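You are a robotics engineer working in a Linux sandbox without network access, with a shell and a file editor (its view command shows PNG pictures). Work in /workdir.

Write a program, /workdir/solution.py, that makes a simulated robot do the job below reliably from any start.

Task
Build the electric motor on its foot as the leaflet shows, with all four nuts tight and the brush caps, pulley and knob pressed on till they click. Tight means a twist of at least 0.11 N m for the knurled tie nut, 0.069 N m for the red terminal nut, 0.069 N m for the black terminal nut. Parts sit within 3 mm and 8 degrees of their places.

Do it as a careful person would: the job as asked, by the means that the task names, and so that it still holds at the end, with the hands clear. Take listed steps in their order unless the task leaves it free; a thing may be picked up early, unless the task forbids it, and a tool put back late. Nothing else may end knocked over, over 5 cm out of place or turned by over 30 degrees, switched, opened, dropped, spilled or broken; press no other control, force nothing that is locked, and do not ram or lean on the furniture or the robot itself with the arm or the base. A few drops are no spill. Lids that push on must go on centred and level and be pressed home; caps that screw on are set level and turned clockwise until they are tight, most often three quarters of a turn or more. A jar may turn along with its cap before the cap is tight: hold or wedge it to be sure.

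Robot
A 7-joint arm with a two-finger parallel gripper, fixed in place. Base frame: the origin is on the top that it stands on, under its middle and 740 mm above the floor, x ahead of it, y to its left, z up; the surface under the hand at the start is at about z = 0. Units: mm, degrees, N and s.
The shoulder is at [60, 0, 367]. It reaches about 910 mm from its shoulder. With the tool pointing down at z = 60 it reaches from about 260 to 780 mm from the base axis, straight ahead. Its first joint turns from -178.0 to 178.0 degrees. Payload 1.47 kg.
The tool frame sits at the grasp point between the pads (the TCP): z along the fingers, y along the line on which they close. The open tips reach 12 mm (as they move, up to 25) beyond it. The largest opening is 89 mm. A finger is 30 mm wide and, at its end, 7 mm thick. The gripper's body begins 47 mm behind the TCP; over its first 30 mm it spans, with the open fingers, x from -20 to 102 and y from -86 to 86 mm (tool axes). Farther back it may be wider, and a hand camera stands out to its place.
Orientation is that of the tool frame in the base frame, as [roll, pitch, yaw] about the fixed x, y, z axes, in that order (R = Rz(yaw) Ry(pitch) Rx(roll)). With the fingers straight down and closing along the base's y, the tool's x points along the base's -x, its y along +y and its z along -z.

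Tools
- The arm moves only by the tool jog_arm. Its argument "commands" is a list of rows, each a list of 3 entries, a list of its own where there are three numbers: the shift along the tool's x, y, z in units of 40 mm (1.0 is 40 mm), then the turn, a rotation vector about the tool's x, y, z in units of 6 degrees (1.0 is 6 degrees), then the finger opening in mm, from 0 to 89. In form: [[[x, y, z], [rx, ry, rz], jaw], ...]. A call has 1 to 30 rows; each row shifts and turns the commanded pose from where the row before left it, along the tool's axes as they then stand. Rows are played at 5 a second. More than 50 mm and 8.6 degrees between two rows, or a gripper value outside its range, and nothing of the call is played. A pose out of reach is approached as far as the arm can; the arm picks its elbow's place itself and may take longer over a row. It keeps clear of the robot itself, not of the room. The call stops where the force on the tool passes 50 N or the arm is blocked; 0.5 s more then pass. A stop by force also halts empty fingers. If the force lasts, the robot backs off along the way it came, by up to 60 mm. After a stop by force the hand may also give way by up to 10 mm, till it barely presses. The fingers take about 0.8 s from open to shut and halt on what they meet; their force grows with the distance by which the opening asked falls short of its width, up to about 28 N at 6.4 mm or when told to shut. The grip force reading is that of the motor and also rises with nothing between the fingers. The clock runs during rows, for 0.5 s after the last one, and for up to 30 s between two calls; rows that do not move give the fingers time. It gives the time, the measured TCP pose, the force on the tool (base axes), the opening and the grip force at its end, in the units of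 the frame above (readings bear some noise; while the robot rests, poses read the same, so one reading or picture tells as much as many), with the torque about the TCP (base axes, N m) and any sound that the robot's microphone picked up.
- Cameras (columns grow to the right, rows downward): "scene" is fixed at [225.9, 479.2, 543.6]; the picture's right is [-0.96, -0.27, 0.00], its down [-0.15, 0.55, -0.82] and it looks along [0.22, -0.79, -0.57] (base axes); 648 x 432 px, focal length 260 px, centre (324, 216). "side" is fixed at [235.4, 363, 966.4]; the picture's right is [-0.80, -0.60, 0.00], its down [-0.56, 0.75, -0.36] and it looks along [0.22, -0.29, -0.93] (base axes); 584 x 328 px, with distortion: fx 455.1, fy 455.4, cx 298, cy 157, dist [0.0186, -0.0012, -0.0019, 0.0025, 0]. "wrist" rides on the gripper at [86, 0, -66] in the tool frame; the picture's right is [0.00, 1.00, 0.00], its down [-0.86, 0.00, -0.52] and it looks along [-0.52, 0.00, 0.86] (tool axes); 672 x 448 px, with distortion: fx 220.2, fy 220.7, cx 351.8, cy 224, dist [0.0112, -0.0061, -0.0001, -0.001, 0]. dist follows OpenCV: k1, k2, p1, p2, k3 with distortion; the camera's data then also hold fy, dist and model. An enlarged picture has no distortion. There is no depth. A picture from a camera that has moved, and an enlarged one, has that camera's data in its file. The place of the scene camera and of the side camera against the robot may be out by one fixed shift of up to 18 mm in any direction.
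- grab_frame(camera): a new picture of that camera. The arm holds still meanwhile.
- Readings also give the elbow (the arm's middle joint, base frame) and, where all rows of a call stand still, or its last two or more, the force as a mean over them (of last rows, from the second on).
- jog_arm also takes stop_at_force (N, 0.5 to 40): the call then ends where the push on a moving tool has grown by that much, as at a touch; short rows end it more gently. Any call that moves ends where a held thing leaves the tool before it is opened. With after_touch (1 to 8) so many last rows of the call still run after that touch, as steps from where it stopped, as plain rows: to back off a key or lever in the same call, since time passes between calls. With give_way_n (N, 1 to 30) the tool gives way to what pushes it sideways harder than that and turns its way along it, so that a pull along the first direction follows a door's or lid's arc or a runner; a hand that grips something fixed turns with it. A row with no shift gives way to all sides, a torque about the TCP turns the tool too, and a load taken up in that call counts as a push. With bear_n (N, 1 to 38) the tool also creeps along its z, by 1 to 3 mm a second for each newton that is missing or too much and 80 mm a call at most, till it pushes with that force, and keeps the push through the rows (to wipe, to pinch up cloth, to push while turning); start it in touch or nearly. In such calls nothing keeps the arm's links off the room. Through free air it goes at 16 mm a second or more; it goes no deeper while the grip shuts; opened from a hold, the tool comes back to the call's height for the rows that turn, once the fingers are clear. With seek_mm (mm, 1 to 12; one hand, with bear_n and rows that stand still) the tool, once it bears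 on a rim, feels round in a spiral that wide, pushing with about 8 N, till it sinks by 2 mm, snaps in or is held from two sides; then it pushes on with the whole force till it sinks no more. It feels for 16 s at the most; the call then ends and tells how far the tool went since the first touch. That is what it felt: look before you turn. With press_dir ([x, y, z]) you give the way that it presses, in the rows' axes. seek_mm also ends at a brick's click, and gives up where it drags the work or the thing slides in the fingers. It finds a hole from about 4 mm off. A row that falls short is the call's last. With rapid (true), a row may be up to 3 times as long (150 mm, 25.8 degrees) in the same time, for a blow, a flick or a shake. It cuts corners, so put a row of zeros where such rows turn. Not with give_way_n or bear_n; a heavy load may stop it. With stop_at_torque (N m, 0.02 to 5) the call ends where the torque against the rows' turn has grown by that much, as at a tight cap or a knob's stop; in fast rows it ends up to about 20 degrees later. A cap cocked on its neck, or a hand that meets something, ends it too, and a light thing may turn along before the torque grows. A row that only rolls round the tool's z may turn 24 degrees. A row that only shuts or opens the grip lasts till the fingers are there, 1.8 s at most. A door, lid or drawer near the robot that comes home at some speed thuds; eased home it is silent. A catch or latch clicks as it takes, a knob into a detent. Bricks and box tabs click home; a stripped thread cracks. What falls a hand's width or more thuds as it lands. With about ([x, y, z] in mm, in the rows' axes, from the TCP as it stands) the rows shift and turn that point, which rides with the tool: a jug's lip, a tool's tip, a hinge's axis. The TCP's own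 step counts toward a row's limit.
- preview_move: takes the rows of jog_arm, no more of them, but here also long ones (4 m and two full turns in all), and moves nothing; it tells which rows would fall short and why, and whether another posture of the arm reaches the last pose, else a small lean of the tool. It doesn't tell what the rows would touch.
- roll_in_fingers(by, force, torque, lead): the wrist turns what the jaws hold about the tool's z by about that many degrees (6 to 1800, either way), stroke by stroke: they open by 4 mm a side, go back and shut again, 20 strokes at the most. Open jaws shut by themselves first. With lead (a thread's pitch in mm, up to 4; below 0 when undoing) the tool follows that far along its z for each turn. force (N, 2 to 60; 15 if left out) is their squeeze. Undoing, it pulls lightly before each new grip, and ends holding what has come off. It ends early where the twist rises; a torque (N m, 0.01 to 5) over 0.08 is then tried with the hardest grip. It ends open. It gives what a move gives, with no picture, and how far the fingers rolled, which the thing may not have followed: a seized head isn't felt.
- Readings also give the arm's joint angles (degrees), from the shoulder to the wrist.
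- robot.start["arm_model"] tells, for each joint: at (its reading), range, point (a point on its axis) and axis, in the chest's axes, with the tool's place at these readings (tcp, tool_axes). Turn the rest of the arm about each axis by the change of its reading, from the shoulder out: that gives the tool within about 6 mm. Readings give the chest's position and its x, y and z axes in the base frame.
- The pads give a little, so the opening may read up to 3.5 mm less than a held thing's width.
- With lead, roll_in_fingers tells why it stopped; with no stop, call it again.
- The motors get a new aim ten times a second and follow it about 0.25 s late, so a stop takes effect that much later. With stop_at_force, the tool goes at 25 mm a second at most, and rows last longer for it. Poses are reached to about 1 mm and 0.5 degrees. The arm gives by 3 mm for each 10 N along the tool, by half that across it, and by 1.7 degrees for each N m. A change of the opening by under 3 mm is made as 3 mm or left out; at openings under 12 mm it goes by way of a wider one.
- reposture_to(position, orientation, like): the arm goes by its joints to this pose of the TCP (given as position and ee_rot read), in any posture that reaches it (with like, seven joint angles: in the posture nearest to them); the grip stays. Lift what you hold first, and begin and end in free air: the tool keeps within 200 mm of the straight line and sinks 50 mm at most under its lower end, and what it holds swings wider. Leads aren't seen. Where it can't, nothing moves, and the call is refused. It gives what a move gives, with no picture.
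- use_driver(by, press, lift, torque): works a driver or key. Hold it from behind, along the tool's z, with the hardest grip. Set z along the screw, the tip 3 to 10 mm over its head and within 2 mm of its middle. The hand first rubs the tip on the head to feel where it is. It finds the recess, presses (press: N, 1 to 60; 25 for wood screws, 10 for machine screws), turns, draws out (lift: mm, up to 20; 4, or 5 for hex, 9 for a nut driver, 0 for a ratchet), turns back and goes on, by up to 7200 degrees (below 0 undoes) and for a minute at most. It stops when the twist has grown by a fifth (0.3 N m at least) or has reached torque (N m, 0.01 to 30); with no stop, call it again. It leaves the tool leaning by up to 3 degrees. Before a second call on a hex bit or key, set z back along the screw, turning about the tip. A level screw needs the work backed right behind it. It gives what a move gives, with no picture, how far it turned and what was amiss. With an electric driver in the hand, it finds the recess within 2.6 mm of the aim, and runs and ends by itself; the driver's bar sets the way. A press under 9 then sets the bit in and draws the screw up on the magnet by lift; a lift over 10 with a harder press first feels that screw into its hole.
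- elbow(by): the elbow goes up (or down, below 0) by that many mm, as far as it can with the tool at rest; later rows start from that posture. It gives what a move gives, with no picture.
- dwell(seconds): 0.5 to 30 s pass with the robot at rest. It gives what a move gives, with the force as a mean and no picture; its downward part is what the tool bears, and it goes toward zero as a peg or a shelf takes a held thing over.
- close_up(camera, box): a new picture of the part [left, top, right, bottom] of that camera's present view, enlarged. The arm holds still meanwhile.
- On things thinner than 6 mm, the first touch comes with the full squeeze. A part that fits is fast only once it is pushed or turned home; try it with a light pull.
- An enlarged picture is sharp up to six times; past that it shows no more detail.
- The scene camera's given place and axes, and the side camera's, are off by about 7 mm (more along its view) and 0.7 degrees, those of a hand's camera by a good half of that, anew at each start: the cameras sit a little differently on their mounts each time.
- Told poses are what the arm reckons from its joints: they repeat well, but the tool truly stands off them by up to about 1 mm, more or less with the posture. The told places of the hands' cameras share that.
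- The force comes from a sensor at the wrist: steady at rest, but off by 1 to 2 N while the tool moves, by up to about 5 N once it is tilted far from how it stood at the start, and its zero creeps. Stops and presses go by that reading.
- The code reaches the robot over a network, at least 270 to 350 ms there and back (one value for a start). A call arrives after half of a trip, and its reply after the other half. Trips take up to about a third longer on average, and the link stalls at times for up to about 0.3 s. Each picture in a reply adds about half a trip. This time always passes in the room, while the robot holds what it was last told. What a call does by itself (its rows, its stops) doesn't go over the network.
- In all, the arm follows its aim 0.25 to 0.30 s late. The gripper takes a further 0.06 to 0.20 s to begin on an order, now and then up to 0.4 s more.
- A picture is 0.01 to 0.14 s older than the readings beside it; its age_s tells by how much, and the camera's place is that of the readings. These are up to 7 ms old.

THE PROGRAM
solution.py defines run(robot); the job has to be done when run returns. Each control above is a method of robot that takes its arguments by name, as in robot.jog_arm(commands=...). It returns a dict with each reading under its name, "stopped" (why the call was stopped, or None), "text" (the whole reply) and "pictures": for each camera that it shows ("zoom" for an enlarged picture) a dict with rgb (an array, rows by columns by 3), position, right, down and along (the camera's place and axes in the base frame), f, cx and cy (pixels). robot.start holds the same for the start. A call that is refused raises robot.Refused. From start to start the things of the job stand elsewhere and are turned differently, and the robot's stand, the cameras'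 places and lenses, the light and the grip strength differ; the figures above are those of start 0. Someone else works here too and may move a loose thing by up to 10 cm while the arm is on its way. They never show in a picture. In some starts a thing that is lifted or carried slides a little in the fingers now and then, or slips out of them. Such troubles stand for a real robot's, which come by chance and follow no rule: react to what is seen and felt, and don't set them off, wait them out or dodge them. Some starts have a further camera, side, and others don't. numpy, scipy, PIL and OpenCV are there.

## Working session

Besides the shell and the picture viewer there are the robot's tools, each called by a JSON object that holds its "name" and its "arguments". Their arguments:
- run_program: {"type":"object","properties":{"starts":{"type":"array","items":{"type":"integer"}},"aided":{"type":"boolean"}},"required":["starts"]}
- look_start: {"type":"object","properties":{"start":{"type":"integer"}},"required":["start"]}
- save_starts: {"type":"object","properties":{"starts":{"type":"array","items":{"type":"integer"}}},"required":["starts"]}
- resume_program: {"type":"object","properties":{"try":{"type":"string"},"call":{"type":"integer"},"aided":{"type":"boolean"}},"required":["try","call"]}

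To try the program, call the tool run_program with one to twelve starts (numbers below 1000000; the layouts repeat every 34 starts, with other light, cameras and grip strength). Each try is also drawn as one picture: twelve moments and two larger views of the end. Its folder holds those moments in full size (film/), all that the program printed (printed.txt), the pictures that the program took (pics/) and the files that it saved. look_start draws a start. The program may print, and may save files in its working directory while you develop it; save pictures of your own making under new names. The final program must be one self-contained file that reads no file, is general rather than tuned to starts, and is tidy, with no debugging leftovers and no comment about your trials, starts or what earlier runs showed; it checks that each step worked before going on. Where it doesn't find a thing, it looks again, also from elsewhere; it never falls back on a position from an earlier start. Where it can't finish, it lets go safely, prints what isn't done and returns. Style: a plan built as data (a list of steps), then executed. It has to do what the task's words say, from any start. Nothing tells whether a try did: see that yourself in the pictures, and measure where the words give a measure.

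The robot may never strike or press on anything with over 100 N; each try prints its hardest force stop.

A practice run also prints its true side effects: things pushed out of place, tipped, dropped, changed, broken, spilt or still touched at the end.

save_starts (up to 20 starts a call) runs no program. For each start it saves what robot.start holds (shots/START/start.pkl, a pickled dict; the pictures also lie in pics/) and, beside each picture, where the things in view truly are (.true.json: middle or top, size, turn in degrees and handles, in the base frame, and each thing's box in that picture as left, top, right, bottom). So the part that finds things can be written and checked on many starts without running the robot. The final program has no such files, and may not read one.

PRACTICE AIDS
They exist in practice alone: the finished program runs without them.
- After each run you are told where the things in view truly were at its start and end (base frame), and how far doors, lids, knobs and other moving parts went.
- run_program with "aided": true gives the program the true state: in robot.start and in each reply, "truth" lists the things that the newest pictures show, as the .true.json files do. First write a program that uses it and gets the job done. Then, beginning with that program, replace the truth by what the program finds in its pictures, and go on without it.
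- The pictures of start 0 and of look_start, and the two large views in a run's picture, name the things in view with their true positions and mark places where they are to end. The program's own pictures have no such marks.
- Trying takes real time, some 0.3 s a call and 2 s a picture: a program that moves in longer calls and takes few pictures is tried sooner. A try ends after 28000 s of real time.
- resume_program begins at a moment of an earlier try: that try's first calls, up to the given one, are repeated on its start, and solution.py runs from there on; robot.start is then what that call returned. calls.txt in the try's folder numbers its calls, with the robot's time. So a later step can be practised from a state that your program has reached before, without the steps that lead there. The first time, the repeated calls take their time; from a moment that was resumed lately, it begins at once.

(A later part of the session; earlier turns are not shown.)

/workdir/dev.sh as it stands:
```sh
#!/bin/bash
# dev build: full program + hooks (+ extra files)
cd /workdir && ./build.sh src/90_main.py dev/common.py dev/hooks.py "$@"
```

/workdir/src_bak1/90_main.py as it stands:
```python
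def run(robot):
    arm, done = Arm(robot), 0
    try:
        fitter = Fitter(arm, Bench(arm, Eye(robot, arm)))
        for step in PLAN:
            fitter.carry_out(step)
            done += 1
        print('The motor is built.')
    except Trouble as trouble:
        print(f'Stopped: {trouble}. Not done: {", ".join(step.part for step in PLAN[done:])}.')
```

```bash
cd /workdir && cat src/65_find.py
```

```text
# ---------------------------------------------------------------- finding things in pictures

class Thing:
    """A part of the kit and where it is. An unsure one wants a closer look; shunned are the holds that failed on it."""

    def __init__(self, kind, pose, unsure=False):
        self.kind, self.pose, self.solids, self.unsure = kind, pose, SHAPES[kind], unsure
        self.grip, self.shunned = GRIPS.get(kind), []

    @property
    def body(self):
        return self.pose, self.solids

    @property
    def middle(self):
        return self.pose(skin_of(self.kind).mean(0))

    @property
    def round(self):
        """Whether it looks the same however it is turned on the bench."""
        return abs(self.pose.R[2, 2]) > 0.99 and all(solid.round for solid in self.solids)

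    @property
    def upright(self):
        return self.pose.lean < 1

    def shadow(self):
        """Its outline on the bench."""
        return Solid(cv2.convexHull(np.float32(self.pose(skin_of(self.kind))[:, :2]))[:, 0], 0, 0)

    def repeats(self, other):
        return (self.kind == other.kind and np.linalg.norm(self.middle - other.middle) < 3
                and abs(self.pose.R[:, 2] @ other.pose.R[:, 2]) > 0.95)

    def overlaps(self, other):
        """Whether the two would take up the same room."""
        for one, two in ((self, other), (other, self)):
            points = two.pose.inside(0.75 * one.pose(skin_of(one.kind)) + 0.25 * one.middle)
            if np.mean(np.min([solid.distance(points) for solid in two.solids], 0) < 0.4) > 0.3:
                return True
        return False


@lru_cache(maxsize=None)
def skin_of(kind):
    step = max(solid.radius for solid in SHAPES[kind]) ** 0.5 * 0.8
    return np.vstack([solid.skin(step) for solid in SHAPES[kind]])


def resting(kind, tilt=(0, 0), level=0.0):
    """The pose of a thing tilted by this rotation vector with its lowest point on the level."""
    axes = turn(vec(tilt[:2], 0))
    return Pose((level - (skin_of(kind) @ axes[2]).min()) * UP, axes)


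def end_for_end(kind, pose, shift=0):
    """The pose in which a part takes up the same room with its ends changed over."""
    return pose * Pose((skin_of(kind)[:, 2].max() + shift) * UP, turn([0, 180, 0]))


class Mosaic:
    """A stretch of the bench from above, a cell to the millimetre, put together from several close-ups."""

    def __init__(self, foot, views, bench):
        self.foot, self.views, self.bench = foot, views, bench
        spans = np.vstack([self.footprint(view, 0) for view in views])
        self.corner = np.maximum(spans.min(0), Room.CORNER).astype(int)
        self.size = np.minimum(spans.max(0), Room.CORNER + Room.SIZE).astype(int) - self.corner
        self.sights = [self.sight(view) for view in views]

    @staticmethod
    def frame(view):
        return np.float32([[0, 0], [1, 0], [1, 1], [0, 1]] * (view.size - 1))

    def footprint(self, view, z):
        return self.foot.inside(view.on_level(self.frame(view), z))[:, :2]

    def laid_flat(self, view, image, z):
        """The cells that a picture covers at this height, and the image in them."""
        outline = self.footprint(view, z) - self.corner
        low = np.clip(outline.min(0), 0, self.size - 8).astype(int)
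        high = np.clip(outline.max(0), low + 8, self.size).astype(int)
        mapping = cv2.getPerspectiveTransform(self.frame(view), np.float32(outline - low)[:, ::-1].copy())
        return tuple(map(slice, low, high)), cv2.warpPerspective(image, mapping, (high - low)[::-1].tolist())

    @staticmethod
    def sight(view):
        """Which pixels look past the hand and the robot's stand."""
        pixels = lattice(*[spread(0, side - 1, 8) for side in view.size[::-1]])[..., ::-1]
        blocked = hidden(view.on_level(pixels.reshape(-1, 2), 1), view.eye, view.screens + [(Pose(), ROBOT)], 1.0)
        sight = cv2.resize(np.float32(~blocked.reshape(pixels.shape[:2])), view.size.tolist())
        return cv2.erode(sight, disc(5), borderValue=0)

    @lru_cache(maxsize=8)
    def field(self, z):
        """The sharp edges that lie at this height, as complex numbers: their strength and twice their direction."""
        total, count = np.zeros(self.size, np.complex64), np.zeros(self.size, np.float32)
        for view, sight in zip(self.views, self.sights):
            cells, tone = self.laid_flat(view, view.tone(0.8), z)
            edge = ((cv2.Sobel(tone, -1, 0, 1) + 1j * cv2.Sobel(tone, -1, 1, 0)) ** 2).sum(-1) / 64 + 1e-9
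            steep = np.sqrt(np.abs(edge))
            ridge = np.maximum(steep - 0.8 * cv2.GaussianBlur(steep, (0, 0), 2.5) - 0.004, 0)
            seen = self.laid_flat(view, sight, z)[1]
            total[cells] += seen * edge / np.abs(edge) * ridge / (ridge + FAINT)
            count[cells] += seen
        total /= np.maximum(count, 1)
        return cv2.GaussianBlur(total[..., None].view(np.float32), (0, 0), 0.9).view(np.complex64)[..., 0]

    def seeds(self, kind, rest, where, count):
        """The poses of a thing, resting so and within the mask where, whose outline from above is seen best."""
        solids, eye = SHAPES[kind], rest.inside(5000 * UP)
        reach = np.linalg.norm(rest(skin_of(kind))[:, :2], axis=1).max()
        edges = [edge for solid in solids for edge in solid.edges(eye, max(2, reach / 9))]
        points, ways = np.vstack([edge[0] for edge in edges]), np.vstack([edge[1] for edge in edges]) @ rest.R.T
        keep = ~hidden(points, eye, [(Pose(), solids)]) & (np.abs(ways[:, 2]) < 0.8)
        points, ways = rest(points[keep]), ways[keep]
        turning = not Thing(kind, rest).round
        stride = 2 if turning else 1
        cells = np.argwhere(where[::stride, ::stride]) * stride
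        levels = 4 * np.round(points[:, 2] / 4 - 0.01)
        fields, row = {z: self.field(z) for z in set(levels)}, [self.size[1], 1]
        spots, best, best_yaw = cells @ row, -1.0, 0.0
        for yaw in np.arange(0, 360, min(180 / reach, 12) if turning else 360):
            score = 0
            for z, point, way in zip(levels, points @ spin(yaw).T, unit(ways[:, :2]) @ spin(yaw)[:2, :2].T):
                edge = fields[z].take(spots + int(np.round(point[:2]) @ row), mode='clip')
                score = score + (edge * np.complex64(complex(way[1], way[0]) ** 2)).real
            best_yaw, best = np.where(score > best, yaw, best_yaw), np.maximum(best, score)
        found = []
        while len(found) < count and np.max(best, initial=0) > 0.04 * len(points):
            top = best.argmax()
            found.append((best[top], Thing(kind, self.foot * flat(*cells[top] + self.corner, 0, best_yaw[top]) * rest)))
            best = np.where(np.linalg.norm(cells - cells[top], axis=1) < 9, 0, best)
        return found

    def candidates(self, kind, rest, where):
        """Likely things of a kind that rest in this way, each with its likeness from 0 to 1."""
        seeds = self.seeds(kind, rest, where, 30)
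        if kind == 'carbon brush':
            seeds += [(score, Thing(kind, end_for_end(kind, thing.pose))) for score, thing in seeds]
        seeds = [(thing, score, best_views(self.views, thing.middle)) for score, thing in seeds]
        seeds = [(score * looks(thing, views, self.bench), thing, views) for thing, score, views in seeds if views]
        return [(self.rate(thing, views), thing) for _, thing, views in sorted(seeds, key=lambda seed: -seed[0])[:5]]

    def rate(self, thing, views):
        """Sets the thing where the pictures have it, and tells its likeness."""
        freedom = [2, 2, 0, 0, 0, 0 if thing.round else 4]
        fits = [fit_edges([view], thing.solids, thing.pose, freedom, (2.5, 1.5, 0.8)) for view in views]
        thing.pose = max(fits, key=lambda fit: fit.support).pose
        return np.mean([fit.support for fit in fits]) * looks(thing, views, self.bench)

    def bears_out(self, thing):
        """Whether the thing is still there, as far as these pictures can tell."""
        views = best_views(self.views, thing.middle)
        return not views or self.rate(Thing(thing.kind, thing.pose), views) > 0.2

    def find(self, wanted, known, doubted, within):
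        """Things of the wanted kinds (a list, with repeats) within a mask, apart from known and doubted ones.

        It looks for things standing on the bench, then for fallen ones, then on top of other things.
        """
        wanted, found = list(wanted), []
        window = tuple(map(slice, self.corner - Room.CORNER, self.corner - Room.CORNER + self.size))
        marked = within[window] & (cv2.dilate(np.uint8(np.abs(self.field(12)) > 0.15), disc(20)) > 0)
        pool, off_foot = [], ~(Room.cover(FOOT[0].corners) | Room.cover(FOOT[2].corners))[window]
        for rests, least, on_top in ((slice(1), 0.45, False), (slice(1, None), 0.45, False), (slice(None), 0.2, True)):
            bodies = [(self.foot, FOOT)] + [thing.body for thing in known + found]
            tops = np.round(Room(self.foot, 0, bodies).levels[3][window])
            levels = [z for z in np.unique(tops) if 0 < z < 70 and (tops == z).sum() > 1200] if on_top else [0]
            for kind in sorted(set(wanted)):
                for level in levels:
                    where = marked & (tops == level if on_top else off_foot)
                    for tilt, rise in RESTS[kind][rests]:
                        pool += self.candidates(kind, resting(kind, tilt, level + rise), where)
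            for likeness, thing in sorted(pool, key=lambda entry: -entry[0]):
                if (likeness > least and thing.kind in wanted and not any(map(thing.overlaps, known + found))
                        and not any(map(thing.repeats, doubted))):
                    thing.unsure = likeness < 0.4 or on_top or not thing.upright
                    wanted.remove(thing.kind)
                    found.append(thing)
        return found

    def bare(self):
        """The cells of the room's map in which some picture shows plain bench."""
        bare = np.zeros(self.size, bool)
        for view, sight in zip(self.views, self.sights):
            tone = view.tone(1.5)
            steep = np.linalg.norm(np.dstack([cv2.Sobel(tone, -1, 1, 0), cv2.Sobel(tone, -1, 0, 1)]), axis=-1) / 8
            tint = opponent(np.exp(tone) - 24) - self.bench
            patches, _ = ndimage.label((steep < 0.03) & (np.abs(tint) < [0.8, 0.05, 0.05]).all(-1) & (sight > 0.5))
            large = np.bincount(patches.ravel()) > 0.03 * patches.size
            cells, plain = self.laid_flat(view, np.float32(large[patches] & (patches > 0)), 0)
            bare[cells] |= plain > 0.5
        before = self.corner - Room.CORNER
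        return np.pad(bare, np.transpose([before, Room.SIZE - before - self.size]))

    def ground(self, things):
        """Safe heights for all that is neither bench nor one of the things: the leaflets and other kits."""
        known = Room(self.foot, 0, [(self.foot, FOOT)] + [thing.body for thing in things]).levels[0]
        by_stand = cv2.dilate(np.uint8(Room.cover(self.foot.inside(with_z(STAND[0].corners, 0)))), disc(70)) > 0
        clutter = np.uint8(~self.bare() & ((known == 0) | (known > SKY)) & ~by_stand)
        clutter = cv2.morphologyEx(clutter, cv2.MORPH_OPEN, disc(5))
        depth = cv2.distanceTransform(clutter, cv2.DIST_L2, 5)
        far = cv2.morphologyEx(clutter * (np.arange(Room.SIZE[1]) + Room.CORNER[1] > 130), cv2.MORPH_OPEN, np.ones((50, 40), np.uint8))
        run = np.maximum.accumulate(cv2.dilate(far, np.ones((11, 5), np.uint8)), axis=1).cumsum(1)
        return np.float32(np.where(run > 0, np.minimum(1.8 * run, LEAFLET_TOP), clutter * np.minimum(20 + 2 * depth, 160)))


def colours_at(view, points, screens=()):
    """The opponent colours of those of the points that are in plain sight."""
    pixels = view.project(points)
    pixels = pixels[view.holds(pixels) & ~hidden(points, view.eye, view.screens + list(screens))]
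    return opponent(view.sample(pixels)) if len(pixels) else np.zeros((0, 3))


def bench_colour(foot, views):
    spots = lattice(spread(-300, 300, 15), spread(-200, 150, 15)).reshape(-1, 2)
    spots = foot(with_z(spots[FOOT[0].beyond(spots) > 15], 0))
    return np.median(np.vstack([colours_at(view, spots) for view in views]), 0)


def paint_match(thing, views, bench):
    """From 0 to 1, how well the colour seen suits the thing's kind; glare in some of the pictures does little harm."""
    due = np.array(PAINTS[thing.kind])
    points = thing.pose(thing.solids[-1].skin(1.2) if thing.kind == 'carbon brush' else skin_of(thing.kind))
    play = np.array([0.45, 0.06, 0.06]) + [0, 0.3, 0.3] * np.abs(due)
    samples = [colours_at(view, points, [thing.body]) for view in views]
    matches = [np.exp(-0.5 * np.sum(((np.median(colours, 0) - bench - due) / play) ** 2))
               for colours in samples if len(colours) > 5]
    return (np.max(matches) + np.mean(matches)) / 2 * ends_match(thing, views) if matches else 0.0


def ends_match(thing, views, screens=()):
    """From 0 to 1, how clearly a brush's copper end stands out from its carbon; 1 for the other kinds."""
    if thing.kind != 'carbon brush':
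        return 1.0
    carbon, copper = [np.vstack([colours_at(view, thing.pose(solid.skin(1.2)), [thing.body, *screens]) for view in views])
                      for solid in thing.solids]
    if min(len(carbon), len(copper)) < 6:
        return 0.0
    lighter, redder, _ = np.median(copper, 0) - np.median(carbon, 0)
    return float(np.clip(min(lighter / 0.2, redder / 0.06), 0, 1))


def looks(thing, views, bench):
    """From 0 to 1, how much the pictures show a thing of this colour with plain bench around it."""
    around, way = thing.shadow().rim(3)
    around = with_z(around + 5 * way[:, ::-1] * [1, -1], 0)
    if thing.pose(skin_of(thing.kind))[:, 2].min() > 10:
        return 0.7 * paint_match(thing, views, bench)
    colours = np.vstack([colours_at(view, around, [thing.body]) for view in views])
    plain = (np.abs(colours - bench)[:, 1:] < 0.06).all(1).sum() / max(len(colours), 1)
    return paint_match(thing, views, bench) * min(0.3 + plain, 1)


def best_views(views, point, count=3):
    """The pictures that show a point nearest to their middle."""
    pixels = [view.project(point) for view in views]
    shown = [(np.abs(pixel / view.size - 0.5).max(), i) for i, (view, pixel) in enumerate(zip(views, pixels))
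             if view.holds(pixel, 12) and not hidden(point[None], view.eye, view.screens + [(Pose(), ROBOT)])[0]]
    return [views[i] for _, i in sorted(shown)[:count]]
```

```bash
cd /workdir && cat src/70_survey.py
```

```text
# ---------------------------------------------------------------- looking the bench over

def locate_foot(arm, eye):
    """Finds the foot in the room's cameras, then measures it and the hand camera's mount from several sides."""
    guesses = [(likeness, name, pose) for name, view in eye.wide.items() for likeness, pose in guess_feet(view)]
    for _, name, guess in sorted(guesses, key=lambda guess: -guess[0]):
        view = eye.look_at(guess([0, 0, PLATE_TOP]), 200, name)
        foot = lay_on_holes(view, guess)
        if len(find_holes(view, foot)[0]) >= 15:
            break
    else:
        raise Trouble('the foot is not to be seen')
    arm.play(arm.linkage.within_reach(arm.tool.at_height(max(arm.tool.p[2], SKY + 50))))
    views = []
    for height, twist, lean in ((SKY, 100, 0), (150, 100, 0), (170, 50, 20), (150, 0, 0), (170, -50, -20), (150, -100, 0)):
        top = foot([0, 0, PLATE_TOP])
        arm.swing(eye.stance(top, height, arm.linkage.bearing_of(top) + twist, lean, -20 if views else 0))
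        views.append(eye.look_at(top, 170))
        if len(views) == 1:
            foot, eye.mount, _ = fit_foot(views, foot, eye.mount)
    foot, eye.mount, _ = fit_foot(views, foot, eye.mount)
    return foot, views


def overhead(linkage, room, point):
    """The pose nearest to high over a point of the bench that leaves the arm at ease."""
    shifts = lattice(*[np.arange(-320, 321, 40)] * 2).reshape(-1, 2)
    for shift in sorted(shifts, key=np.linalg.norm):
        spot = vec(point[:2] + shift, SKY)
        tool = Pose(spot, pointing_down(linkage.bearing_of(spot)))
        if min(linkage.slack(tool)) > 4 and room.around(tool(hand_points(WIDEST, WIDEST))) >= room.MARGINS[0]:
            return tool
    raise Trouble('a part of the bench is out of sight')


Finding = namedtuple('Finding', 'merit clarity pose')


class Bench:
    """What stands where, kept up to date by looking."""

    WHOLE = lattice(spread(-380, 300, 170), spread(-220, 200, 140))
    NEARBY = lattice([-70, 70], [-55, 55])
    KIT = [step.part for step in PLAN] + ['brush block', 'spare block']

    def __init__(self, arm, eye):
        self.arm, self.eye, self.last_seen = arm, eye, None
        self.loose, self.built, self.doubted, self.taken = [], [], [], []
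        self.foot, views = locate_foot(arm, eye)
        tiles = self.tiles(self.WHOLE, Room(self.foot))
        views += best_views(tiles, self.foot([0, 0, PLATE_TOP]), 6)
        self.foot, eye.mount, counts = fit_foot(views, self.foot, eye.mount)
        if sum(count > 30 for count in counts) < 5:
            raise Trouble('the foot could not be measured')
        for view in tiles:
            view.camera = view.told * eye.mount
        self.colour = bench_colour(self.foot, tiles)
        mosaic = Mosaic(self.foot, tiles, self.colour)
        self.range = Room.cover(np.add(slab(1040, 640), [-20, -40]))
        self.take_stock(mosaic)
        self.ground = mosaic.ground(self.loose)
        self.range &= self.ground <= (90 if self.missing() else 0)

    def tiles(self, grid, room):
        """Close-ups from high above of the bench around these points of the foot's frame."""
        tiles, points = [], self.foot(with_z(np.vstack([row[::(-1) ** i] for i, row in enumerate(grid)]), 0))
        for point in points[STAND[0].beyond(points[:, :2]) > -50]:
            try:
                travel(self.arm, room, overhead(self.arm.linkage, Room(self.foot), point), WIDEST)
            except Trouble as trouble:
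                print(f'A look is left out: {trouble}.')
                continue
            tiles.append(self.eye.look_at(point, 260))
        if not tiles:
            raise Trouble('the bench cannot be looked at')
        return tiles

    def missing(self):
        kinds = list(self.KIT)
        for thing in self.loose + self.built:
            if thing.kind in kinds:
                kinds.remove(thing.kind)
        return kinds

    def take_stock(self, mosaic):
        """Strikes off the things that the mosaic doesn't bear out and adds the missing ones that it shows."""
        for thing in [thing for thing in self.loose if not in_block(thing) and not mosaic.bears_out(thing)]:
            self.take(thing)
        if 'brush block' in self.missing():
            self.loose = [thing for thing in self.loose if not in_block(thing)]
        others = [kind for kind in self.missing() if kind != 'carbon brush']
        found = mosaic.find(others, self.loose + self.built, self.doubted, self.range)
        self.loose += found + [Thing('carbon brush', block.pose * flat(x, 0, 4))
                               for block in found if block.kind == 'brush block' for x in (-19, 19)]
        brushes = [kind for kind in self.missing() if kind == 'carbon brush']
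        self.loose += mosaic.find(brushes, self.loose + self.built, self.doubted, self.range)

    def search(self, grid):
        known = list(self.loose)
        self.take_stock(Mosaic(self.foot, self.tiles(grid, self.room()), self.colour))
        for thing in self.loose:
            thing.unsure |= thing not in known

    def take(self, thing):
        """Notes that a thing is no longer where it stood."""
        self.loose.remove(thing)
        self.taken.append(Thing(thing.kind, thing.pose))

    def miss(self, point):
        """Notes where something went missing."""
        self.last_seen = self.foot.inside(point)[:2]

    def doubt(self, thing):
        """Notes that a thing and its surroundings need another look."""
        thing.unsure = True
        self.miss(thing.pose.p)

    def locate(self, kind):
        """A loose thing of this kind. What has gone missing is looked for nearby, then all over the bench."""
        grids = [self.WHOLE, self.WHOLE + [60, -60]]
        for _ in range(8):
            if self.last_seen is not None:
                self.search(self.last_seen + self.NEARBY)
            self.last_seen = None
            while kind in self.missing() and grids:
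                self.search(grids.pop(0))
            things = [thing for thing in self.loose if thing.kind == kind]
            if not things:
                break
            thing = min(things, key=lambda thing: (not thing.unsure, np.linalg.norm(thing.pose.p - self.foot.p)))
            if not thing.unsure or self.examine(thing):
                return thing
            self.take(thing)
            self.doubted.append(thing)
            self.miss(thing.pose.p)
        raise Trouble('it is not to be seen')

    def bodies(self, but=None):
        rests = [(gone.pose.at_height(0), PLATE_REST) for gone in self.taken
                 if gone.kind == 'brush plate' and gone.pose.p[2] > 5]
        return [(self.foot, FOOT)] + rests + [thing.body for thing in self.loose + self.built if thing is not but]

    def room(self, but=None):
        return Room(self.foot, self.ground, self.bodies(but))

    def screens(self, thing):
        """The bodies that might hide a part of this thing."""
        return [(pose, solids) for pose, solids in self.bodies(thing) if np.linalg.norm(pose.p - thing.pose.p) < 170]

    def picture_of(self, thing, margin=22):
        return self.eye.look_at(thing.middle, 1.2 * np.ptp(skin_of(thing.kind), axis=0).max() + margin)

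    def pictures_around(self, thing):
        """Close-ups of a thing from up to three sides, each from as near as there is room."""
        linkage, room, views = self.arm.linkage, self.room(), []
        top = vec(thing.middle[:2], thing.pose(skin_of(thing.kind))[:, 2].max())
        outward, body = linkage.bearing_of(top), hand_points(40, 40)
        for twist in (110, 0, -110):
            stances = (Pose(top, spin(outward) @ turn([0, -lean, 0]) @ pointing_down(twist)) * Pose(-height * UP)
                       for height in range(55, 260, 20) for lean in (0, 25, -25, 45))
            stance = next((tool for tool in stances if min(linkage.slack(tool)) > 4 and room.around(tool(body), 10) >= 6
                           and approachable(linkage, room, tool, body)), None)
            if stance:
                travel(self.arm, room, stance, 40)
                views.append(self.picture_of(thing, 30))
        return views

    def fit(self, thing, views, freedom, reach):
        return fit_edges(views, thing.solids, thing.pose, freedom, steps_from(reach), self.screens(thing))

    def gauge(self, thing, view, lowest, highest):
        """How much higher than thought the thing is, within these bounds, and how clearly that is seen."""
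        rises, screens = spread(lowest, highest, 0.5), self.screens(thing)
        sights = [sharpness(view, thing.solids, thing.pose.raised(rise), screens) for rise in rises]
        clarity = [sharp @ telling / (telling.sum() + 3) for sharp, telling in sights]
        return rises[np.argmax(clarity)], max(clarity)

    def examine(self, thing):
        """Measures from several sides how a thing has come to rest. Returns whether it is there at all."""
        views, screens, kind, guess = self.pictures_around(thing), self.screens(thing), thing.kind, thing.pose
        if not views:
            return False
        guesses = [guess.shifted(vec(shift, 0)) for shift in [(0, 0), *ring(6, 6)]]
        best = likeliest(kind, views, screens, guesses)
        if best.clarity < 0.55:
            best = likeliest(kind, views, screens, [best.pose, *other_rests(thing)], 4)
        if kind not in ALIKE_ENDS + ('armature',):
            other = likeliest(kind, views, screens, [end_for_end(kind, best.pose, shift) for shift in (0, -4, 4)]
                                   + [end_for_end(kind, pose) for pose in guesses])
            best = likeliest(kind, views, screens, [best.pose, end_for_end(kind, other.pose)])
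            best = other if other.merit > best.merit + 0.04 * abs(best.merit) else best
        elif best.pose.lean > 120:
            best = best._replace(pose=end_for_end(kind, best.pose))
        best = appraise(Thing(kind, squared_up(Thing(kind, best.pose))), views, screens)
        thing.unsure = best.clarity < 0.42
        thing.pose = guess if thing.unsure else best.pose
        return not thing.unsure


def appraise(thing, views, screens):
    """How well the pictures bear a thing out where it is."""
    sharp = np.hstack([sharpness(view, thing.solids, thing.pose, screens)[0] for view in views])
    sharp = sharp * ends_match(thing, views, screens)
    sunk = thing.pose(skin_of(thing.kind))[:, 2].min() < -2.2
    return Finding((sharp - 0.35).sum() - 1000 * sunk, sharp.sum() / (len(sharp) + 3), thing.pose)


def likeliest(kind, views, screens, guesses, reach=2.5):
    """The pose near any of the guesses that suits the pictures best, and how well."""
    def fitted(guess, reach):
        pose = fit_edges(views, SHAPES[kind], guess, [3, 3, 3, 8, 8, 8], steps_from(reach), screens).pose
        return appraise(Thing(kind, pose), views, screens)

    best = max((fitted(guess, reach) for guess in guesses), key=lambda finding: finding.merit)
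    for reach in (4, 2.5, 1.5):
        best = max(best, fitted(best.pose, reach), key=lambda finding: finding.merit)
    return best


def other_rests(thing):
    """The poses in which a thing might rest at about the same spot."""
    kind, skin, poses = thing.kind, skin_of(thing.kind), []
    for tilt, _ in RESTS[kind]:
        rest = resting(kind, tilt, thing.pose(skin)[:, 2].min())
        rest = rest.shifted(vec(-rest(skin.mean(0))[:2], 0))
        poses += [flat(*thing.middle[:2], 0, yaw) * rest for yaw in range(0, 360, 360 if Thing(kind, rest).round else 20)]
    return poses


def in_block(thing):
    return thing.kind == 'carbon brush' and thing.pose.lean < 8 and abs(thing.pose.p[2] - 4) < 1.8


def squared_up(thing):
    """The thing's pose, set exactly upright, level or on the bench where it nearly is so."""
    pose, skin = thing.pose, skin_of(thing.kind)
    off = wrap(pose.lean, 90)
    if abs(off) < 150 / np.ptp(skin, axis=0).max() ** 1.2:
        axes = turn(off * unit(np.cross(pose.R[:, 2], UP))) @ pose.R
        pose = Pose(thing.middle - axes @ skin.mean(0), axes)
    lowest = pose(skin)[:, 2].min()
    return pose.raised(-lowest) if abs(lowest) < 1.8 else pose
```

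```bash
cd /workdir && cat src/75_grasp.py
```

```text
# ---------------------------------------------------------------- choosing grips

CRAMP = {12: 0, 6: 1, 3: 4, 1.5: 12, 0: 40}
OPEN_TO_TAKE, OPEN_TO_LEAVE = 14, 6


def hand_on(grip, heading, lean=0, aside=0):
    """The tool's pose in a part's frame. A leaning hand holds the part near the lower corner of its pads."""
    side, sine, cosine = 1 if lean >= 0 else -1, np.sin(np.radians(abs(lean))), np.cos(np.radians(lean))
    corner_height = max(grip.floor, grip.tips - 16 * sine)
    corner_past = min((grip.tips + 2.5 - corner_height) / max(sine, 1e-6), 16) * cosine
    axes = pointing_down(heading) @ turn([0, lean, 0])
    corner = (aside - side * corner_past) * spin(heading)[:, 0] + [grip.x, 0, corner_height]
    return Pose(corner - axes @ [-side * 16, 0, tip_reach(grip.width)], axes)


def hand_around(grip, opening):
    return hand_points(round(grip.width + opening), round(grip.width))


def touch_of(grip, hand):
    """The length along which the pads touch a part that the hand holds so."""
    x, _, z = hand.inside(spread(*grip.span, 0.25)[:, None] * UP + [grip.x, 0, 0]).T
    return 0.25 * np.sum((np.abs(x) < 15) & (np.abs(z - tip_reach(grip.width) + 16) < 16))


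def cleared(room, thing, hand):
    """The hand, raised out of whatever the thing rests on."""
    tool = thing.pose * hand
    depth = -room.around(tool(hand_around(thing.grip, OPEN_TO_TAKE)))
    return thing.pose.inverse() * tool.raised(depth + 0.3) if depth > 0 else hand


def plain_holds(room, thing):
    """Ways to take a thing that stands upright, as (drawback, tool's pose in the thing's frame), best first."""
    grip = thing.grip
    styles = [(0, 0), (0, 8), (0, -8)] + [(sign * lean, 0) for lean in (10, 20, 28, 36) for sign in (1, -1)]
    styles += [(0, 11), (0, -11), (45, 0), (-45, 0), (54, 0), (54, -2), (60, 0), (60, -2)]
    holds = []
    for lean, aside in styles:
        headings = range(0, 360, 10 if lean < 50 else 4) if grip.closing is None else (grip.closing - 90, grip.closing + 90)
        drawback = 0.5 * abs(lean) + 0.25 * abs(aside) + 12 * (abs(aside) > 8)
        holds += [(drawback, hand_on(grip, heading, lean, aside)) for heading in headings]
    if thing.kind == 'brush plate':
        holds = [(drawback, cleared(room, thing, hand)) for drawback, hand in holds]
    return [hold for hold in holds if touch_of(grip, hold[1]) > 1.5]


def pinches(room, thing):
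    """Ways to take a thing that has fallen over, with the fingers closing level, as plain_holds gives them."""
    grip, up, holds = thing.grip, thing.pose.R[2], []
    if grip.closing is not None:
        closings = (grip.closing, grip.closing + 180)
    else:
        closings = range(0, 360, 20) if abs(up[2]) > 0.97 else (bearing(up) - 90, bearing(up) + 90)
    for closing in closings:
        across = spin(closing)[:, 0]
        if abs(up @ across) > 0.9:
            continue
        for lean in (0, 20, -20, -28, -35, 35, 45, 54, 60):
            along = turn(lean * across) @ unit((up @ across) * across - up)
            axes = np.stack([np.cross(across, along), across, along], 1)
            for aside in np.arange(-24, 24.1, 2):
                hand = Pose([grip.x, 0, np.mean(grip.span)] - axes @ [aside, 0, tip_reach(grip.width) - 12], axes)
                hand = cleared(room, thing, hand)
                touch = touch_of(grip, hand)
                if touch > min(3.5, 0.6 * np.ptp(grip.span), 0.45 * grip.width):
                    holds.append((0.05 * abs(lean) + 40 / touch + 0.02 * abs(aside), hand))
    return sorted(holds, key=lambda hold: hold[0])


def holds_on(room, thing):
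    """The ways to take a thing as it rests; those like one that has failed on it come off worse."""
    return [(drawback + 25 * sum((thing.pose * hand).apart(tool)[1] < 15 for tool in thing.shunned), hand)
            for drawback, hand in (plain_holds if thing.pose.lean < 15 else pinches)(room, thing)]


def awkwardness(linkage, room, tool, body):
    """How cramped, twisted or stretched the arm is at a pose; infinite where it can't be."""
    twist, slack = abs(linkage.twist_of(tool)), min(linkage.slack(tool) + linkage.slack(tool.raised(25)))
    if twist > TWIST_LIMIT or slack < -3 or tool.lean < 115:
        return np.inf
    strain = max(twist - 100, 0) / 10 + twist / 200 + max(20 - slack, 0) ** 2 / 30
    return CRAMP.get(room.around(tool(body)), np.inf) + strain


def takeable(linkage, room, thing, hand):
    """Whether the hand can get there, and would touch the thing with its pads alone."""
    points = hand(hand_around(thing.grip, 2))
    points = points[np.linalg.norm(points, axis=1) < 100]
    return (min(solid.distance(points).min() for solid in thing.solids) > -1
            and approachable(linkage, room, thing.pose * hand, hand_around(thing.grip, OPEN_TO_TAKE)))


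def turned_poses(kind, pose):
    """The poses in which a part looks as it does in this one."""
    yaws = range(0, 360, 10) if GRIPS[kind].closing is None else (0,) if kind == 'field core' else (0, 180)
    return [pose * flat(0, 0, 0, yaw) for yaw in yaws]


def easiest_goal(linkage, room, grip, hand, goals):
    """Of the part's goal poses, the one that suits this hold best, after its awkwardness."""
    body = hand_around(grip, OPEN_TO_LEAVE)
    costs = [awkwardness(linkage, room, goal * hand, body) for goal in goals]
    for i in np.argsort(costs):
        if np.isfinite(costs[i]) and linkage.posture(goals[i] * hand) is not None:
            return costs[i], goals[i]
    return np.inf, None


def choose_hold(linkage, room, thing, holds, goals):
    """The hold that serves best to take a thing and to set it at one of the goals; None if none does."""
    body, best, best_hand, tried = hand_around(thing.grip, OPEN_TO_TAKE), np.inf, None, {}
    for drawback, hand in holds:
        cost = drawback + awkwardness(linkage, room, thing.pose * hand, body) if drawback < best else np.inf
        if cost < best:
            in_hand = hand.inverse()
            style = tuple(vec(in_hand.p, in_hand.R[:, 2], in_hand.R[:, 0] * (thing.grip.closing is not None)).round(1))
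            if style not in tried:
                tried[style] = easiest_goal(linkage, room, thing.grip, hand, goals)[0]
            if cost + tried[style] < best and takeable(linkage, room, thing, hand):
                best, best_hand = cost + tried[style], hand
    return best_hand


def parking_spots(linkage, room, thing):
    """A few roomy spots of the bench within the arm's easy reach."""
    skin = skin_of(thing.kind)
    reach = np.linalg.norm((skin - skin.mean(0))[:, :2], axis=1).max()
    spots, clear = room.free_spots(reach + 14)
    costs = (np.abs(np.linalg.norm((spots - linkage.shoulder)[:, :2], axis=1) - 470) / 40
             - np.minimum(clear - reach, 60) / 8 + np.linalg.norm(spots - thing.middle, axis=1) / 100)
    chosen = []
    for spot in spots[np.argsort(costs)]:
        if len(chosen) < 8 and all(np.linalg.norm(spot - other) > 50 for other in chosen):
            chosen.append(spot)
    return chosen


def set_down(part, hand, tilt):
    """How the held part comes down on the bench, tilted about the fingers' line: its pose and the fall that is left."""
    rests = [resting(part.kind, way * tilt * hand.R[:, 1]) for way in (1, -1)]
    rest = max(rests, key=lambda rest: (rest * hand).lean)
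    fall = max(0.8 - (rest * hand)(hand_around(part.grip, OPEN_TO_LEAVE))[:, 2].min(), 0)
    return rest.shifted(vec(-rest(skin_of(part.kind).mean(0))[:2], fall)), fall


def parkings(linkage, room, part, hand, tilt, spots):
    """The poses in which the hand can leave a part at one of the spots, the easiest first."""
    rest, body = set_down(part, hand, tilt)[0], hand_around(part.grip, OPEN_TO_TAKE)
    for spot in spots:
        poses = [flat(*spot, yaw) * rest for yaw in range(0, 360, 15)]
        costs = [awkwardness(linkage, room, pose * hand, body) for pose in poses]
        for i in np.argsort(costs):
            if costs[i] < 12 and approachable(linkage, room, poses[i] * hand, body):
                yield poses[i]


def choose_parking(linkage, room, thing, goals, tilt):
    """A hold on a thing and a pose on the bench, tilted so, from which it can be taken on; None if there is none."""
    holds, body = holds_on(room, thing), hand_around(thing.grip, OPEN_TO_TAKE)
    falls = [set_down(thing, hand, tilt)[1] for _, hand in holds]
    ranked = [(drawback + 1.5 * fall + awkwardness(linkage, room, thing.pose * hand, body), hand)
              for (drawback, hand), fall in zip(holds, falls) if fall < min(8, 0.55 * thing.grip.width)]
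    hands = (hand for cost, hand in sorted(ranked, key=lambda hold: hold[0])
             if np.isfinite(cost) and takeable(linkage, room, thing, hand))
    spots = parking_spots(linkage, room, thing)
    for hand in islice(hands, 4):
        for pose in islice(parkings(linkage, room, thing, hand, tilt, spots), 30):
            parked = Thing(thing.kind, pose.raised(-pose(skin_of(thing.kind))[:, 2].min()))
            if choose_move(linkage, room, parked, goals, (0,) if tilt else ()):
                return hand, pose
    return None


def choose_move(linkage, room, thing, goals, tilts=(0, 90)):
    """Sets a thing's grip and gives the hold, with the pose in which to park it first (None: straight to a goal).

    A fallen thing is parked upright or, where that is too much for one move, on its side so that the next one can do.
    """
    kind, thing.grip = thing.kind, GRIPS[thing.kind]
    if thing.pose.lean < 6 or kind in ('armature', 'carbon brush'):
        hand = choose_hold(linkage, room, thing, holds_on(room, thing), goals)
        if hand:
            return hand, None
    for tilt in tilts:
        if thing.upright and tilt or kind == 'armature' and not thing.upright and not tilt:
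            continue
        for thing.grip in [GRIPS[kind]] + SPARE_GRIPS.get(kind, []) * (not tilt):
            move = choose_parking(linkage, room, thing, goals, tilt)
            if move:
                return move
    return None


def choose_stroke(linkage, room, grip, pose):
    """The poses of the longest clockwise stroke that the hand has room for around a nut."""
    body, best, outward = hand_around(grip, OPEN_TO_LEAVE), (0, None), linkage.bearing_of(pose.p)
    for aside in (0, 8, -8):
        hands = [Pose(pose.p) * hand_on(grip, outward + twist, 0, aside) for twist in range(135, -136, -5)]
        margins = np.array([room.around(hand(body)) for hand in hands])
        for margin, worth in ((3, 1.0), (1.5, 0.6)):
            for span, in ndimage.find_objects(ndimage.label(margins >= margin)[0]):
                first = int(np.clip(len(hands) // 2 - 18, span.start, max(span.start, span.stop - 37)))
                stroke = hands[first:min(span.stop, first + 37)]
                merit = min(len(stroke), 20) * worth * (0.6 if aside else 1) + 0.01 * len(stroke)
                if merit > best[0] and len(stroke) > 4:
                    best = merit, stroke
    if best[1] is None:
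        raise Trouble('there is no room to turn it')
    return best[1]


def choose_push(linkage, room, top):
    """The pose in which the shut finger tips rest on this point."""
    tools = [Pose(top + spin(heading) @ [aside, 0, tip_reach(0)], pointing_down(heading))
             for aside in (0, 8, -8) for heading in range(0, 360, 10)]
    costs = [awkwardness(linkage, room, tool, hand_points(0, 0)) + np.linalg.norm((tool.p - top)[:2]) / 4 for tool in tools]
    if np.isinf(min(costs)):
        raise Trouble('there is no room to press it')
    return tools[int(np.argmin(costs))]
```

```bash
cd /workdir && cat src/80_fitter.py src/90_main.py; cat dev/hooks.py
```

```text
# ---------------------------------------------------------------- the handwork

class Fitter:
    """Carries out the steps of the plan."""

    TRIES = 8

    def __init__(self, arm, bench):
        self.arm, self.bench, self.linkage = arm, bench, arm.linkage
        self.held, self.in_hand, self.misfits = None, None, 0

    def carry_out(self, step):
        part = None
        self.arm.sounds.clear()
        for _ in range(self.TRIES):
            try:
                if part not in self.bench.built:
                    part = self.set_part(step)
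                if step.torque or step.click:
                    (self.screw if step.torque else self.press)(step, part)
                return
            except Trouble as trouble:
                print(f'The {step.part}: {trouble}.')
                self.withdraw(step)
        raise Trouble(f'the {step.part} could not be fitted')

    def goals(self, step):
        return turned_poses(step.part, self.bench.foot * flat(*step.at, step.rest))

    def set_part(self, step):
        """Fetches a part, by way of the bench if it has to be turned up, and sets it at its place."""
        bench = self.bench
        if self.held and (self.misfits > 1 or self.held.grip != GRIPS[step.part]):
            self.put_aside()
        for _ in range(5):
            if self.held:
                return self.insert(step)
            thing = bench.locate(step.part)
            if self.sits(step, thing, step.rest):
                bench.take(thing)
                bench.built.append(thing)
                return thing
            move = choose_move(self.linkage, bench.room(thing), thing, self.goals(step))
            if not move:
                bench.doubt(thing)
                raise Trouble('there is no room to take it')
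            hand, parking = move
            self.pick(thing, hand)
            if parking:
                self.park(parking)
        raise Trouble('it cannot be turned up')

    def clear_of(self, thing, tool):
        """Poses up from the tool's till the open fingers are well above the thing."""
        body = hand_around(thing.grip, OPEN_TO_TAKE)
        rise = max(35, thing.pose(skin_of(thing.kind))[:, 2].max() - tool(body)[:, 2].min() + 10)
        return way_up(self.linkage, self.bench.room(thing), tool, tool.p[2] + rise, body)

    def pick(self, thing, hand):
        arm, bench, width = self.arm, self.bench, thing.grip.width
        travel(arm, bench.room(), self.clear_of(thing, thing.pose * hand)[-1], width + OPEN_TO_TAKE)
        turning = 0 if thing.round else 5
        fit = bench.fit(thing, [bench.picture_of(thing, 30)], [3, 3, 0, 0, 0, turning], 4)
        if fit.support < 0.35:
            bench.doubt(thing)
            raise Trouble('it is not where it was')
        thing.pose = fit.pose
        try:
            self.close_on(thing, thing.pose * hand)
        except Trouble:
            thing.shunned.append(thing.pose * hand)
            bench.doubt(thing)
            raise
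        thing.pose = bench.fit(thing, [bench.picture_of(thing)], [1, 1, 0, 0, 0, turning], 1.5).pose
        bench.take(thing)
        self.held, self.in_hand, self.misfits = thing, arm.tool.inverse() * thing.pose, 0
        if not arm.play(arm.aim.raised(12), step=4, stop_at_force=15):
            raise Trouble('it does not come up with the hand')

    def close_on(self, thing, tool):
        """Lowers the open fingers around a thing and shuts them. Where the thing lies low, they feel for the ground."""
        arm, width = self.arm, thing.grip.width
        way = self.clear_of(thing, tool)[::-1]
        feeling = self.bench.room(thing).around(tool(hand_around(thing.grip, OPEN_TO_TAKE)), 1.0) < 0
        stretch = max(tip_reach(width) - tip_reach(width + OPEN_TO_TAKE), 0) * -tool.R[2, 2]
        arm.go(way[0], None)
        if arm.play(*way[1:], tool.raised(3 * feeling), None, step=4, stop_at_force=6) and feeling:
            arm.play(tool.raised(-2 - stretch), None, step=0.7, stop_at_force=3)
        if not arm.stopped:
            arm.settle(tool, 0.6)
        elif arm.tool.p[2] < tool.p[2] + 1.8:
            arm.back_off(0.6 + stretch)
        else:
            raise Trouble('the fingers met something')
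        arm.go(max(width - 8, 0), None, bound=True)
        if abs(arm.gap - width) > 2.5:
            raise Trouble('the fingers did not close on it')

    def carry(self, pose):
        """Brings the held part to this pose, then looks whether it has slid down in the fingers and allows for it."""
        arm, bench, part = self.arm, self.bench, self.held
        travel(arm, bench.room(), pose * self.in_hand.inverse(), load=self.in_hand(skin_of(part.kind)))
        part.pose = arm.tool * self.in_hand
        rise, clarity = bench.gauge(part, bench.picture_of(part, 40), -16, 3)
        if clarity > 0.4 and rise < -1.9:
            self.in_hand = arm.tool.inverse() * part.pose.raised(rise)

    def let_go(self, pose):
        """Opens the fingers and draws them away from the part, which is then expected at this pose."""
        arm, part = self.arm, self.held
        arm.go(arm.gap + OPEN_TO_LEAVE, None, bound=True)
        self.held, part.pose, part.unsure = None, pose, True
        self.bench.loose.append(part)
        arm.go(*self.clear_of(part, arm.aim), None, step=12)

    def park(self, pose):
        """Sets the held part down on the bench."""
        arm, kind = self.arm, self.held.kind
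        self.carry(pose.raised(22))
        tool, fall = pose * self.in_hand.inverse(), pose(skin_of(kind))[:, 2].min()
        if arm.play(tool.raised(4), None, step=3, stop_at_force=5):
            arm.play(tool.raised(-fall - 3), None, step=0.7, stop_at_force=3)
        self.mind_hold()
        arm.back_off(0.5)
        self.let_go(pose.raised(-fall))

    def put_aside(self):
        part, hand, room = self.held, self.in_hand.inverse(), self.bench.room()
        tilt = min((0, 90, 180), key=lambda tilt: set_down(part, hand, tilt)[1])
        pose = next(parkings(self.linkage, room, part, hand, tilt, parking_spots(self.linkage, room, part)), None)
        if pose is None:
            raise Trouble('there is no room to set it down')
        self.park(pose)

    def holding(self):
        return self.held and abs(self.arm.gap - self.held.grip.width) < 2.5

    def mind_hold(self):
        if not self.holding():
            raise Trouble('it slipped out of the fingers')

    def insert(self, step):
        arm, bench, part = self.arm, self.bench, self.held
        self.misfits += 1
        goal = easiest_goal(self.linkage, bench.room(), part.grip, self.in_hand.inverse(), self.goals(step))[1]
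        if goal is None:
            raise Trouble('the hand has no room at its place')
        way_in = step.entry - step.rest
        self.carry(goal.raised(way_in + 20))
        tool, first = goal * self.in_hand.inverse(), np.zeros(3)
        if part.kind == 'brush plate':
            shaft = next(thing for thing in bench.built if thing.kind == 'armature')
            first = vec((shaft.pose([0, 0, 86]) - goal.p)[:2], 0)
        if arm.play(tool.shifted(first).raised(way_in + 4), None, step=4, stop_at_force=6):
            arm.settle(tool.shifted(first).raised(way_in + 4))
        if first.any():
            self.thread(tool.p[2] + way_in - 6, 2.5, 0)
            arm.go(tool.raised(way_in - 8), step=1, bound=True)
        self.thread(tool.p[2], min(2.5, 0.6 * way_in), 1.5 if step.rest == step.seat or step.torque or step.click else 0)
        self.let_go(goal)
        bench.take(part)
        bench.built.append(part)
        self.check(step, part, step.rest if step.torque or step.click else step.seat)
        return part

    def thread(self, height, short, beyond):
        """Lowers the held part till the tool is at most this short of the height, feeling for the hole where it stops."""
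        arm = self.arm
        for seek in (2, 3, 4, None):
            arm.play(arm.aim.at_height(height - beyond), None, step=1, stop_at_force=4)
            self.mind_hold()
            if arm.tool.p[2] < height + short:
                return
            if seek:
                arm.bear(4, 3, seek_mm=seek)
        raise Trouble('it does not go on')

    def sits(self, step, thing, highest):
        *at, height = self.bench.foot.inside(thing.pose.p)
        return thing.pose.lean < 6 and np.hypot(*np.subtract(at, step.at)) < 2 and step.seat - 2 < height < highest + 2

    def check(self, step, part, height):
        """Looks whether the part sits at its place and height, from several sides if one picture leaves doubt."""
        bench = self.bench
        part.pose, part.unsure = part.pose.at_height(height), False
        view = bench.picture_of(part, 30)
        if part.kind == 'armature':
            part.pose = bench.fit(part, [view], [0.3, 0.3, 0.3, 3, 3, 0], 4).pose
        rise, clarity = bench.gauge(part, view, -5, 10)
        if clarity > 0.3 and abs(rise) < 2:
            return
        due = part.pose
        if bench.examine(part) and self.sits(step, part, height):
            part.pose = due
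            return
        bench.built.remove(part)
        bench.loose.append(part)
        part.unsure = True
        raise Trouble('it does not sit at its place')

    def screw(self, step, nut):
        """Turns the nut down stroke by stroke, till two strokes in a row end at the torque."""
        arm, bench, opening = self.arm, self.bench, nut.grip.width + OPEN_TO_LEAVE
        stroke = choose_stroke(self.linkage, bench.room(nut), nut.grip, nut.pose.at_height(step.seat))
        travel(arm, bench.room(), stroke[0].raised(25), opening)
        if not arm.play(stroke[0], None, step=4, stop_at_force=6):
            raise Trouble('the fingers met something')
        turned, stops = 0, 0
        while stops < 2:
            if turned > 4000:
                raise Trouble('it does not get tight')
            arm.go(0, None, bound=True)
            if abs(arm.gap - nut.grip.width) > 2.5:
                break
            arm.play(*stroke[1::1 if stops else 2], stop_at_torque=step.torque)
            stops = stops + 1 if arm.stopped else 0
            reached = int(np.argmin([hand.apart(arm.tool)[1] for hand in stroke]))
            turned += 5 * max(reached, 1)
            arm.go(opening, *stroke[:reached][::-2], stroke[0])
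        arm.go(opening, arm.aim.raised(30), None, step=12)
        self.check(step, nut, step.seat)
        if stops < 2:
            raise Trouble('the fingers did not close on it')

    def clicked(self):
        return any('snap' in sound for sound in self.arm.sounds)

    def press(self, step, part):
        """Presses on the part's top with the shut finger tips, harder and harder, till it clicks."""
        arm, bench = self.arm, self.bench
        tool = choose_push(self.linkage, bench.room(part), part.pose([0, 0, skin_of(part.kind)[:, 2].max()]))
        travel(arm, bench.room(), tool.raised(25), 0)
        if arm.play(tool.raised(5), None, step=4, stop_at_force=6):
            arm.play(tool.raised(-4), None, step=1, stop_at_force=4)
        for force in (12, 18, 24, 30, 36) if arm.stopped else ():
            if not self.clicked():
                arm.bear(force, 8)
        arm.back_off(20)
        arm.go(part.grip.width + OPEN_TO_LEAVE, None)
        self.check(step, part, step.seat)
        if not self.clicked():
            raise Trouble('it does not click')

    def withdraw(self, step=None):
        """Takes the hand up and away from its work, with the part if it still holds one that comes along."""
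        arm, bench = self.arm, self.bench
        arm.play(None, None, bound=True)
        if self.holding():
            arm.play(arm.aim.raised(15), None, step=3, stop_at_force=15)
        if self.held and (arm.stopped or not self.holding()):
            self.lose(step)
        if not self.held and arm.jaw < arm.gap - 1:
            arm.play(arm.gap + OPEN_TO_LEAVE, None, bound=True)
        body = hand_points(round(arm.gap), round(arm.gap))
        arm.play(*way_up(self.linkage, bench.room(), arm.tool, max(arm.tool.p[2] + 20, 180), body), None, step=12)
        if self.held and not self.holding():
            self.lose(step)

    def lose(self, step):
        """Notes where the part that has left the hand may be: stuck there, down its pin, back in its block or nearby."""
        part, self.held, home = self.held, None, self.bench.taken[-1]
        part.pose, part.unsure = self.arm.tool * self.in_hand, True
        if abs(self.arm.gap - part.grip.width) < 2.5:
            self.bench.loose.append(part)
        elif step and np.linalg.norm((part.pose.p - self.goals(step)[0].p)[:2]) < 4:
            part.pose = part.pose.at_height(step.rest)
            self.bench.loose.append(part)
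        elif in_block(home) and np.linalg.norm((part.pose.p - home.pose.p)[:2]) < 30:
            part.pose = home.pose
            self.bench.loose.append(part)
        else:
            self.bench.miss(part.pose.p)

    def finish(self):
        """Leaves the hand empty and clear of everything."""
        try:
            if self.held:
                self.put_aside()
        except Trouble as trouble:
            print(f'The part in the hand: {trouble}.')
        self.withdraw()
def run(robot):
    arm, fitter, done = Arm(robot), None, 0
    try:
        fitter = Fitter(arm, Bench(arm, Eye(robot, arm)))
        for step in PLAN:
            fitter.carry_out(step)
            done += 1
        print('The motor is built.')
    except Trouble as trouble:
        print(f'Stopped, as {trouble}. Not done: {", ".join(step.part for step in PLAN[done:])}.')
    if fitter:
        fitter.finish()
# dev hooks: log to trace.txt, overlays to o/, states for resuming
import traceback
_T=open('trace.txt','w'); _S={}
def tr(*a):
    print('#%d t%d'%(_S['spy'].n,_S['spy'].t),*[np.round(x,2) if isinstance(x,(float,np.floating,np.ndarray)) else x for x in a],file=_T); _T.flush()
def hook(cls,name,before=None,after=None):
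    f=getattr(cls,name) if cls else globals()[name]
    def g(*a,**k):
        if before: before(*a,**k)
        r=f(*a,**k)
        if after: after(r,*a,**k)
        return r
    if cls: setattr(cls,name,g)
    else: globals()[name]=g
import sys
def _fit(r,b,thing,views,freedom,reach):
    who=sys._getframe(2).f_code.co_name
    if who=='appraise': return
    note('%s_%s'%(thing.kind,who),views[0],[(r.pose,thing.solids)])
    tr('  fit',who,'o%03d'%note.n,'sup',r.support,'n',r.seen,'d',r.pose.p-thing.pose.p,turn_of(r.pose.R@thing.pose.R.T))
hook(Bench,'fit',after=_fit)
def _gauge(r,b,thing,view,lo,hi):
    views=[view]
    who=sys._getframe(2).f_code.co_name
    note('%s_%s'%(thing.kind,who),views[0],[(thing.pose.raised(r[0]),thing.solids)])
    tr('  gauge',who,thing.kind,'o%03d'%note.n,'rise',float(r[0]),'clarity',float(r[1]),'SLIDE' if who=='carry' and r[0]<-1.9 and r[1]>.4 else '')
hook(Bench,'gauge',after=_gauge)
def _around(r,b,thing): _S['around']=r
hook(Bench,'pictures_around',after=_around)
def _ex0(b,thing): _S['ex']=thing.pose
def _examine(r,b,thing):
    if not _S['around']: return tr('  EXAMINE no views',thing.kind)
    vs=_S['around']; sh=appraise(thing,vs,b.screens(thing))
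    for v in vs: note('%s_examine'%thing.kind,v,[(thing.pose,thing.solids)]); pass
    tr('  EXAMINE',thing.kind,r,'o%03d'%note.n,'views',len(vs),'clarity',float(sh.clarity),'at',b.foot.inside(thing.pose.p),'lean',thing.pose.lean,'was',b.foot.inside(_S['ex'].p),_S['ex'].lean,'paint',float(paint_match(thing,vs,b.colour)))
    with open('examine_%03d.pkl'%note.n,'wb') as o: _P(o).dump(dict(views=vs,thing=thing,guess=_S['ex'],screens=b.screens(thing),colour=b.colour,foot=b.foot))
hook(Bench,'examine',before=_ex0,after=_examine)
def _move(r,linkage,room,thing,goals,tilts=None):
    if tilts is not None: return
    hand,park=r or (None,None)
    if hand is not None:
        t=thing.pose*hand; tr('  grip',thing.kind,'at',room.foot.inside(thing.pose.p).round(),'tilt',round(thing.pose.lean),'lean',round(180-hand.lean),'world',round(180-t.lean),'twist',round(linkage.twist_of(t)),'margin',room.around(t(hand_around(thing.grip,OPEN_TO_TAKE))),'touch',touch_of(thing.grip,hand),*(['PARK',room.foot.inside(park.p).round(),'tilt',round(park.lean),'fall',float(park(skin_of(thing.kind))[:,2].min())] if park else []))
    else: tr('  grip none',thing.kind,room.foot.inside(thing.pose.p).round())
hook(None,'choose_move',after=_move)
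hook(None,'choose_stroke',after=lambda r,*a:tr('  stroke',5*(len(r)-1)))
def _play(r,arm,*path,**o):
    f=_S.get('fitter')
    if arm.stopped and 'stop_at_torque' not in o or 'bear_n' in o or not r and not arm.stopped or o.get('stop_at_force') in (3,4):
        tr('   play',{k:v for k,v in o.items() if k not in('press_dir','step','bound')},'part',f.bench.foot.inside((arm.tool*f.in_hand).p) if f and f.held else f.bench.foot.inside(arm.tool.p) if f else '','F',arm.force,'gap',arm.gap,str(arm.stopped)[:28],arm.sounds[-1:] or '')
hook(Arm,'play',after=_play)
def _step(f,step):
    _S['fitter']=f; i=PLAN.index(step); tr('STEP',i,step.part,'sounds',f.arm.sounds or '')
    with open(f'state_{i}.pkl','wb') as o: _P(o).dump(dict(f=f,n=_S['spy'].n,i=i))
class _P(pickle.Pickler):
    def persistent_id(s,o):
        if o is _S['spy']: return 'robot'
        if isinstance(o,type) and o.__module__==Pose.__module__: return 'cls:'+o.__name__
    def reducer_override(s,o):
        if isinstance(o,View): pass
        return NotImplemented
hook(Fitter,'carry_out',before=_step)
def _trouble(s,*a): Exception.__init__(s,*a); f=_S.get('fitter'); tr('TROUBLE',*a,'in',*[sys._getframe(i).f_code.co_name for i in (1,2,3)],*([f.bench.foot.inside(f.arm.tool.p).round(),f.arm.gap,f.arm.stopped] if f else []))
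Trouble.__init__=_trouble
def _stock(r,b,m):
    tr('stock missing',b.missing(),'low',[(t.kind,b.foot.inside(t.pose.p).round().tolist(),round(t.pose.lean)) for t in b.loose if t.unsure])
    _S['stock']=_S.get('stock',0)+1
    for v in m.views: pass
    with open('stock_%d.pkl'%_S['stock'],'wb') as o: _P(o).dump(dict(foot=b.foot,colour=b.colour,mount=b.eye.mount,views=[(v.told.p,v.centre,v.screens) for v in m.views],loose=b.loose,built=b.built))
hook(Bench,'take_stock',after=_stock)
_run=run
def run(robot):
    _S['spy']=spy=Spy(robot)
    if RESUME:
        d=load_state(RESUME,spy); f=d['f']; arm=f.arm; _S['fitter']=f
        if 'EXTRA' in globals(): return EXTRA(f)
        for step in PLAN[d['i']:]: f.carry_out(step)
        return
    _run(spy)
RESUME=None
```

```bash
cd /workdir && ./dev.sh
```

```text
2123 solution.py
```

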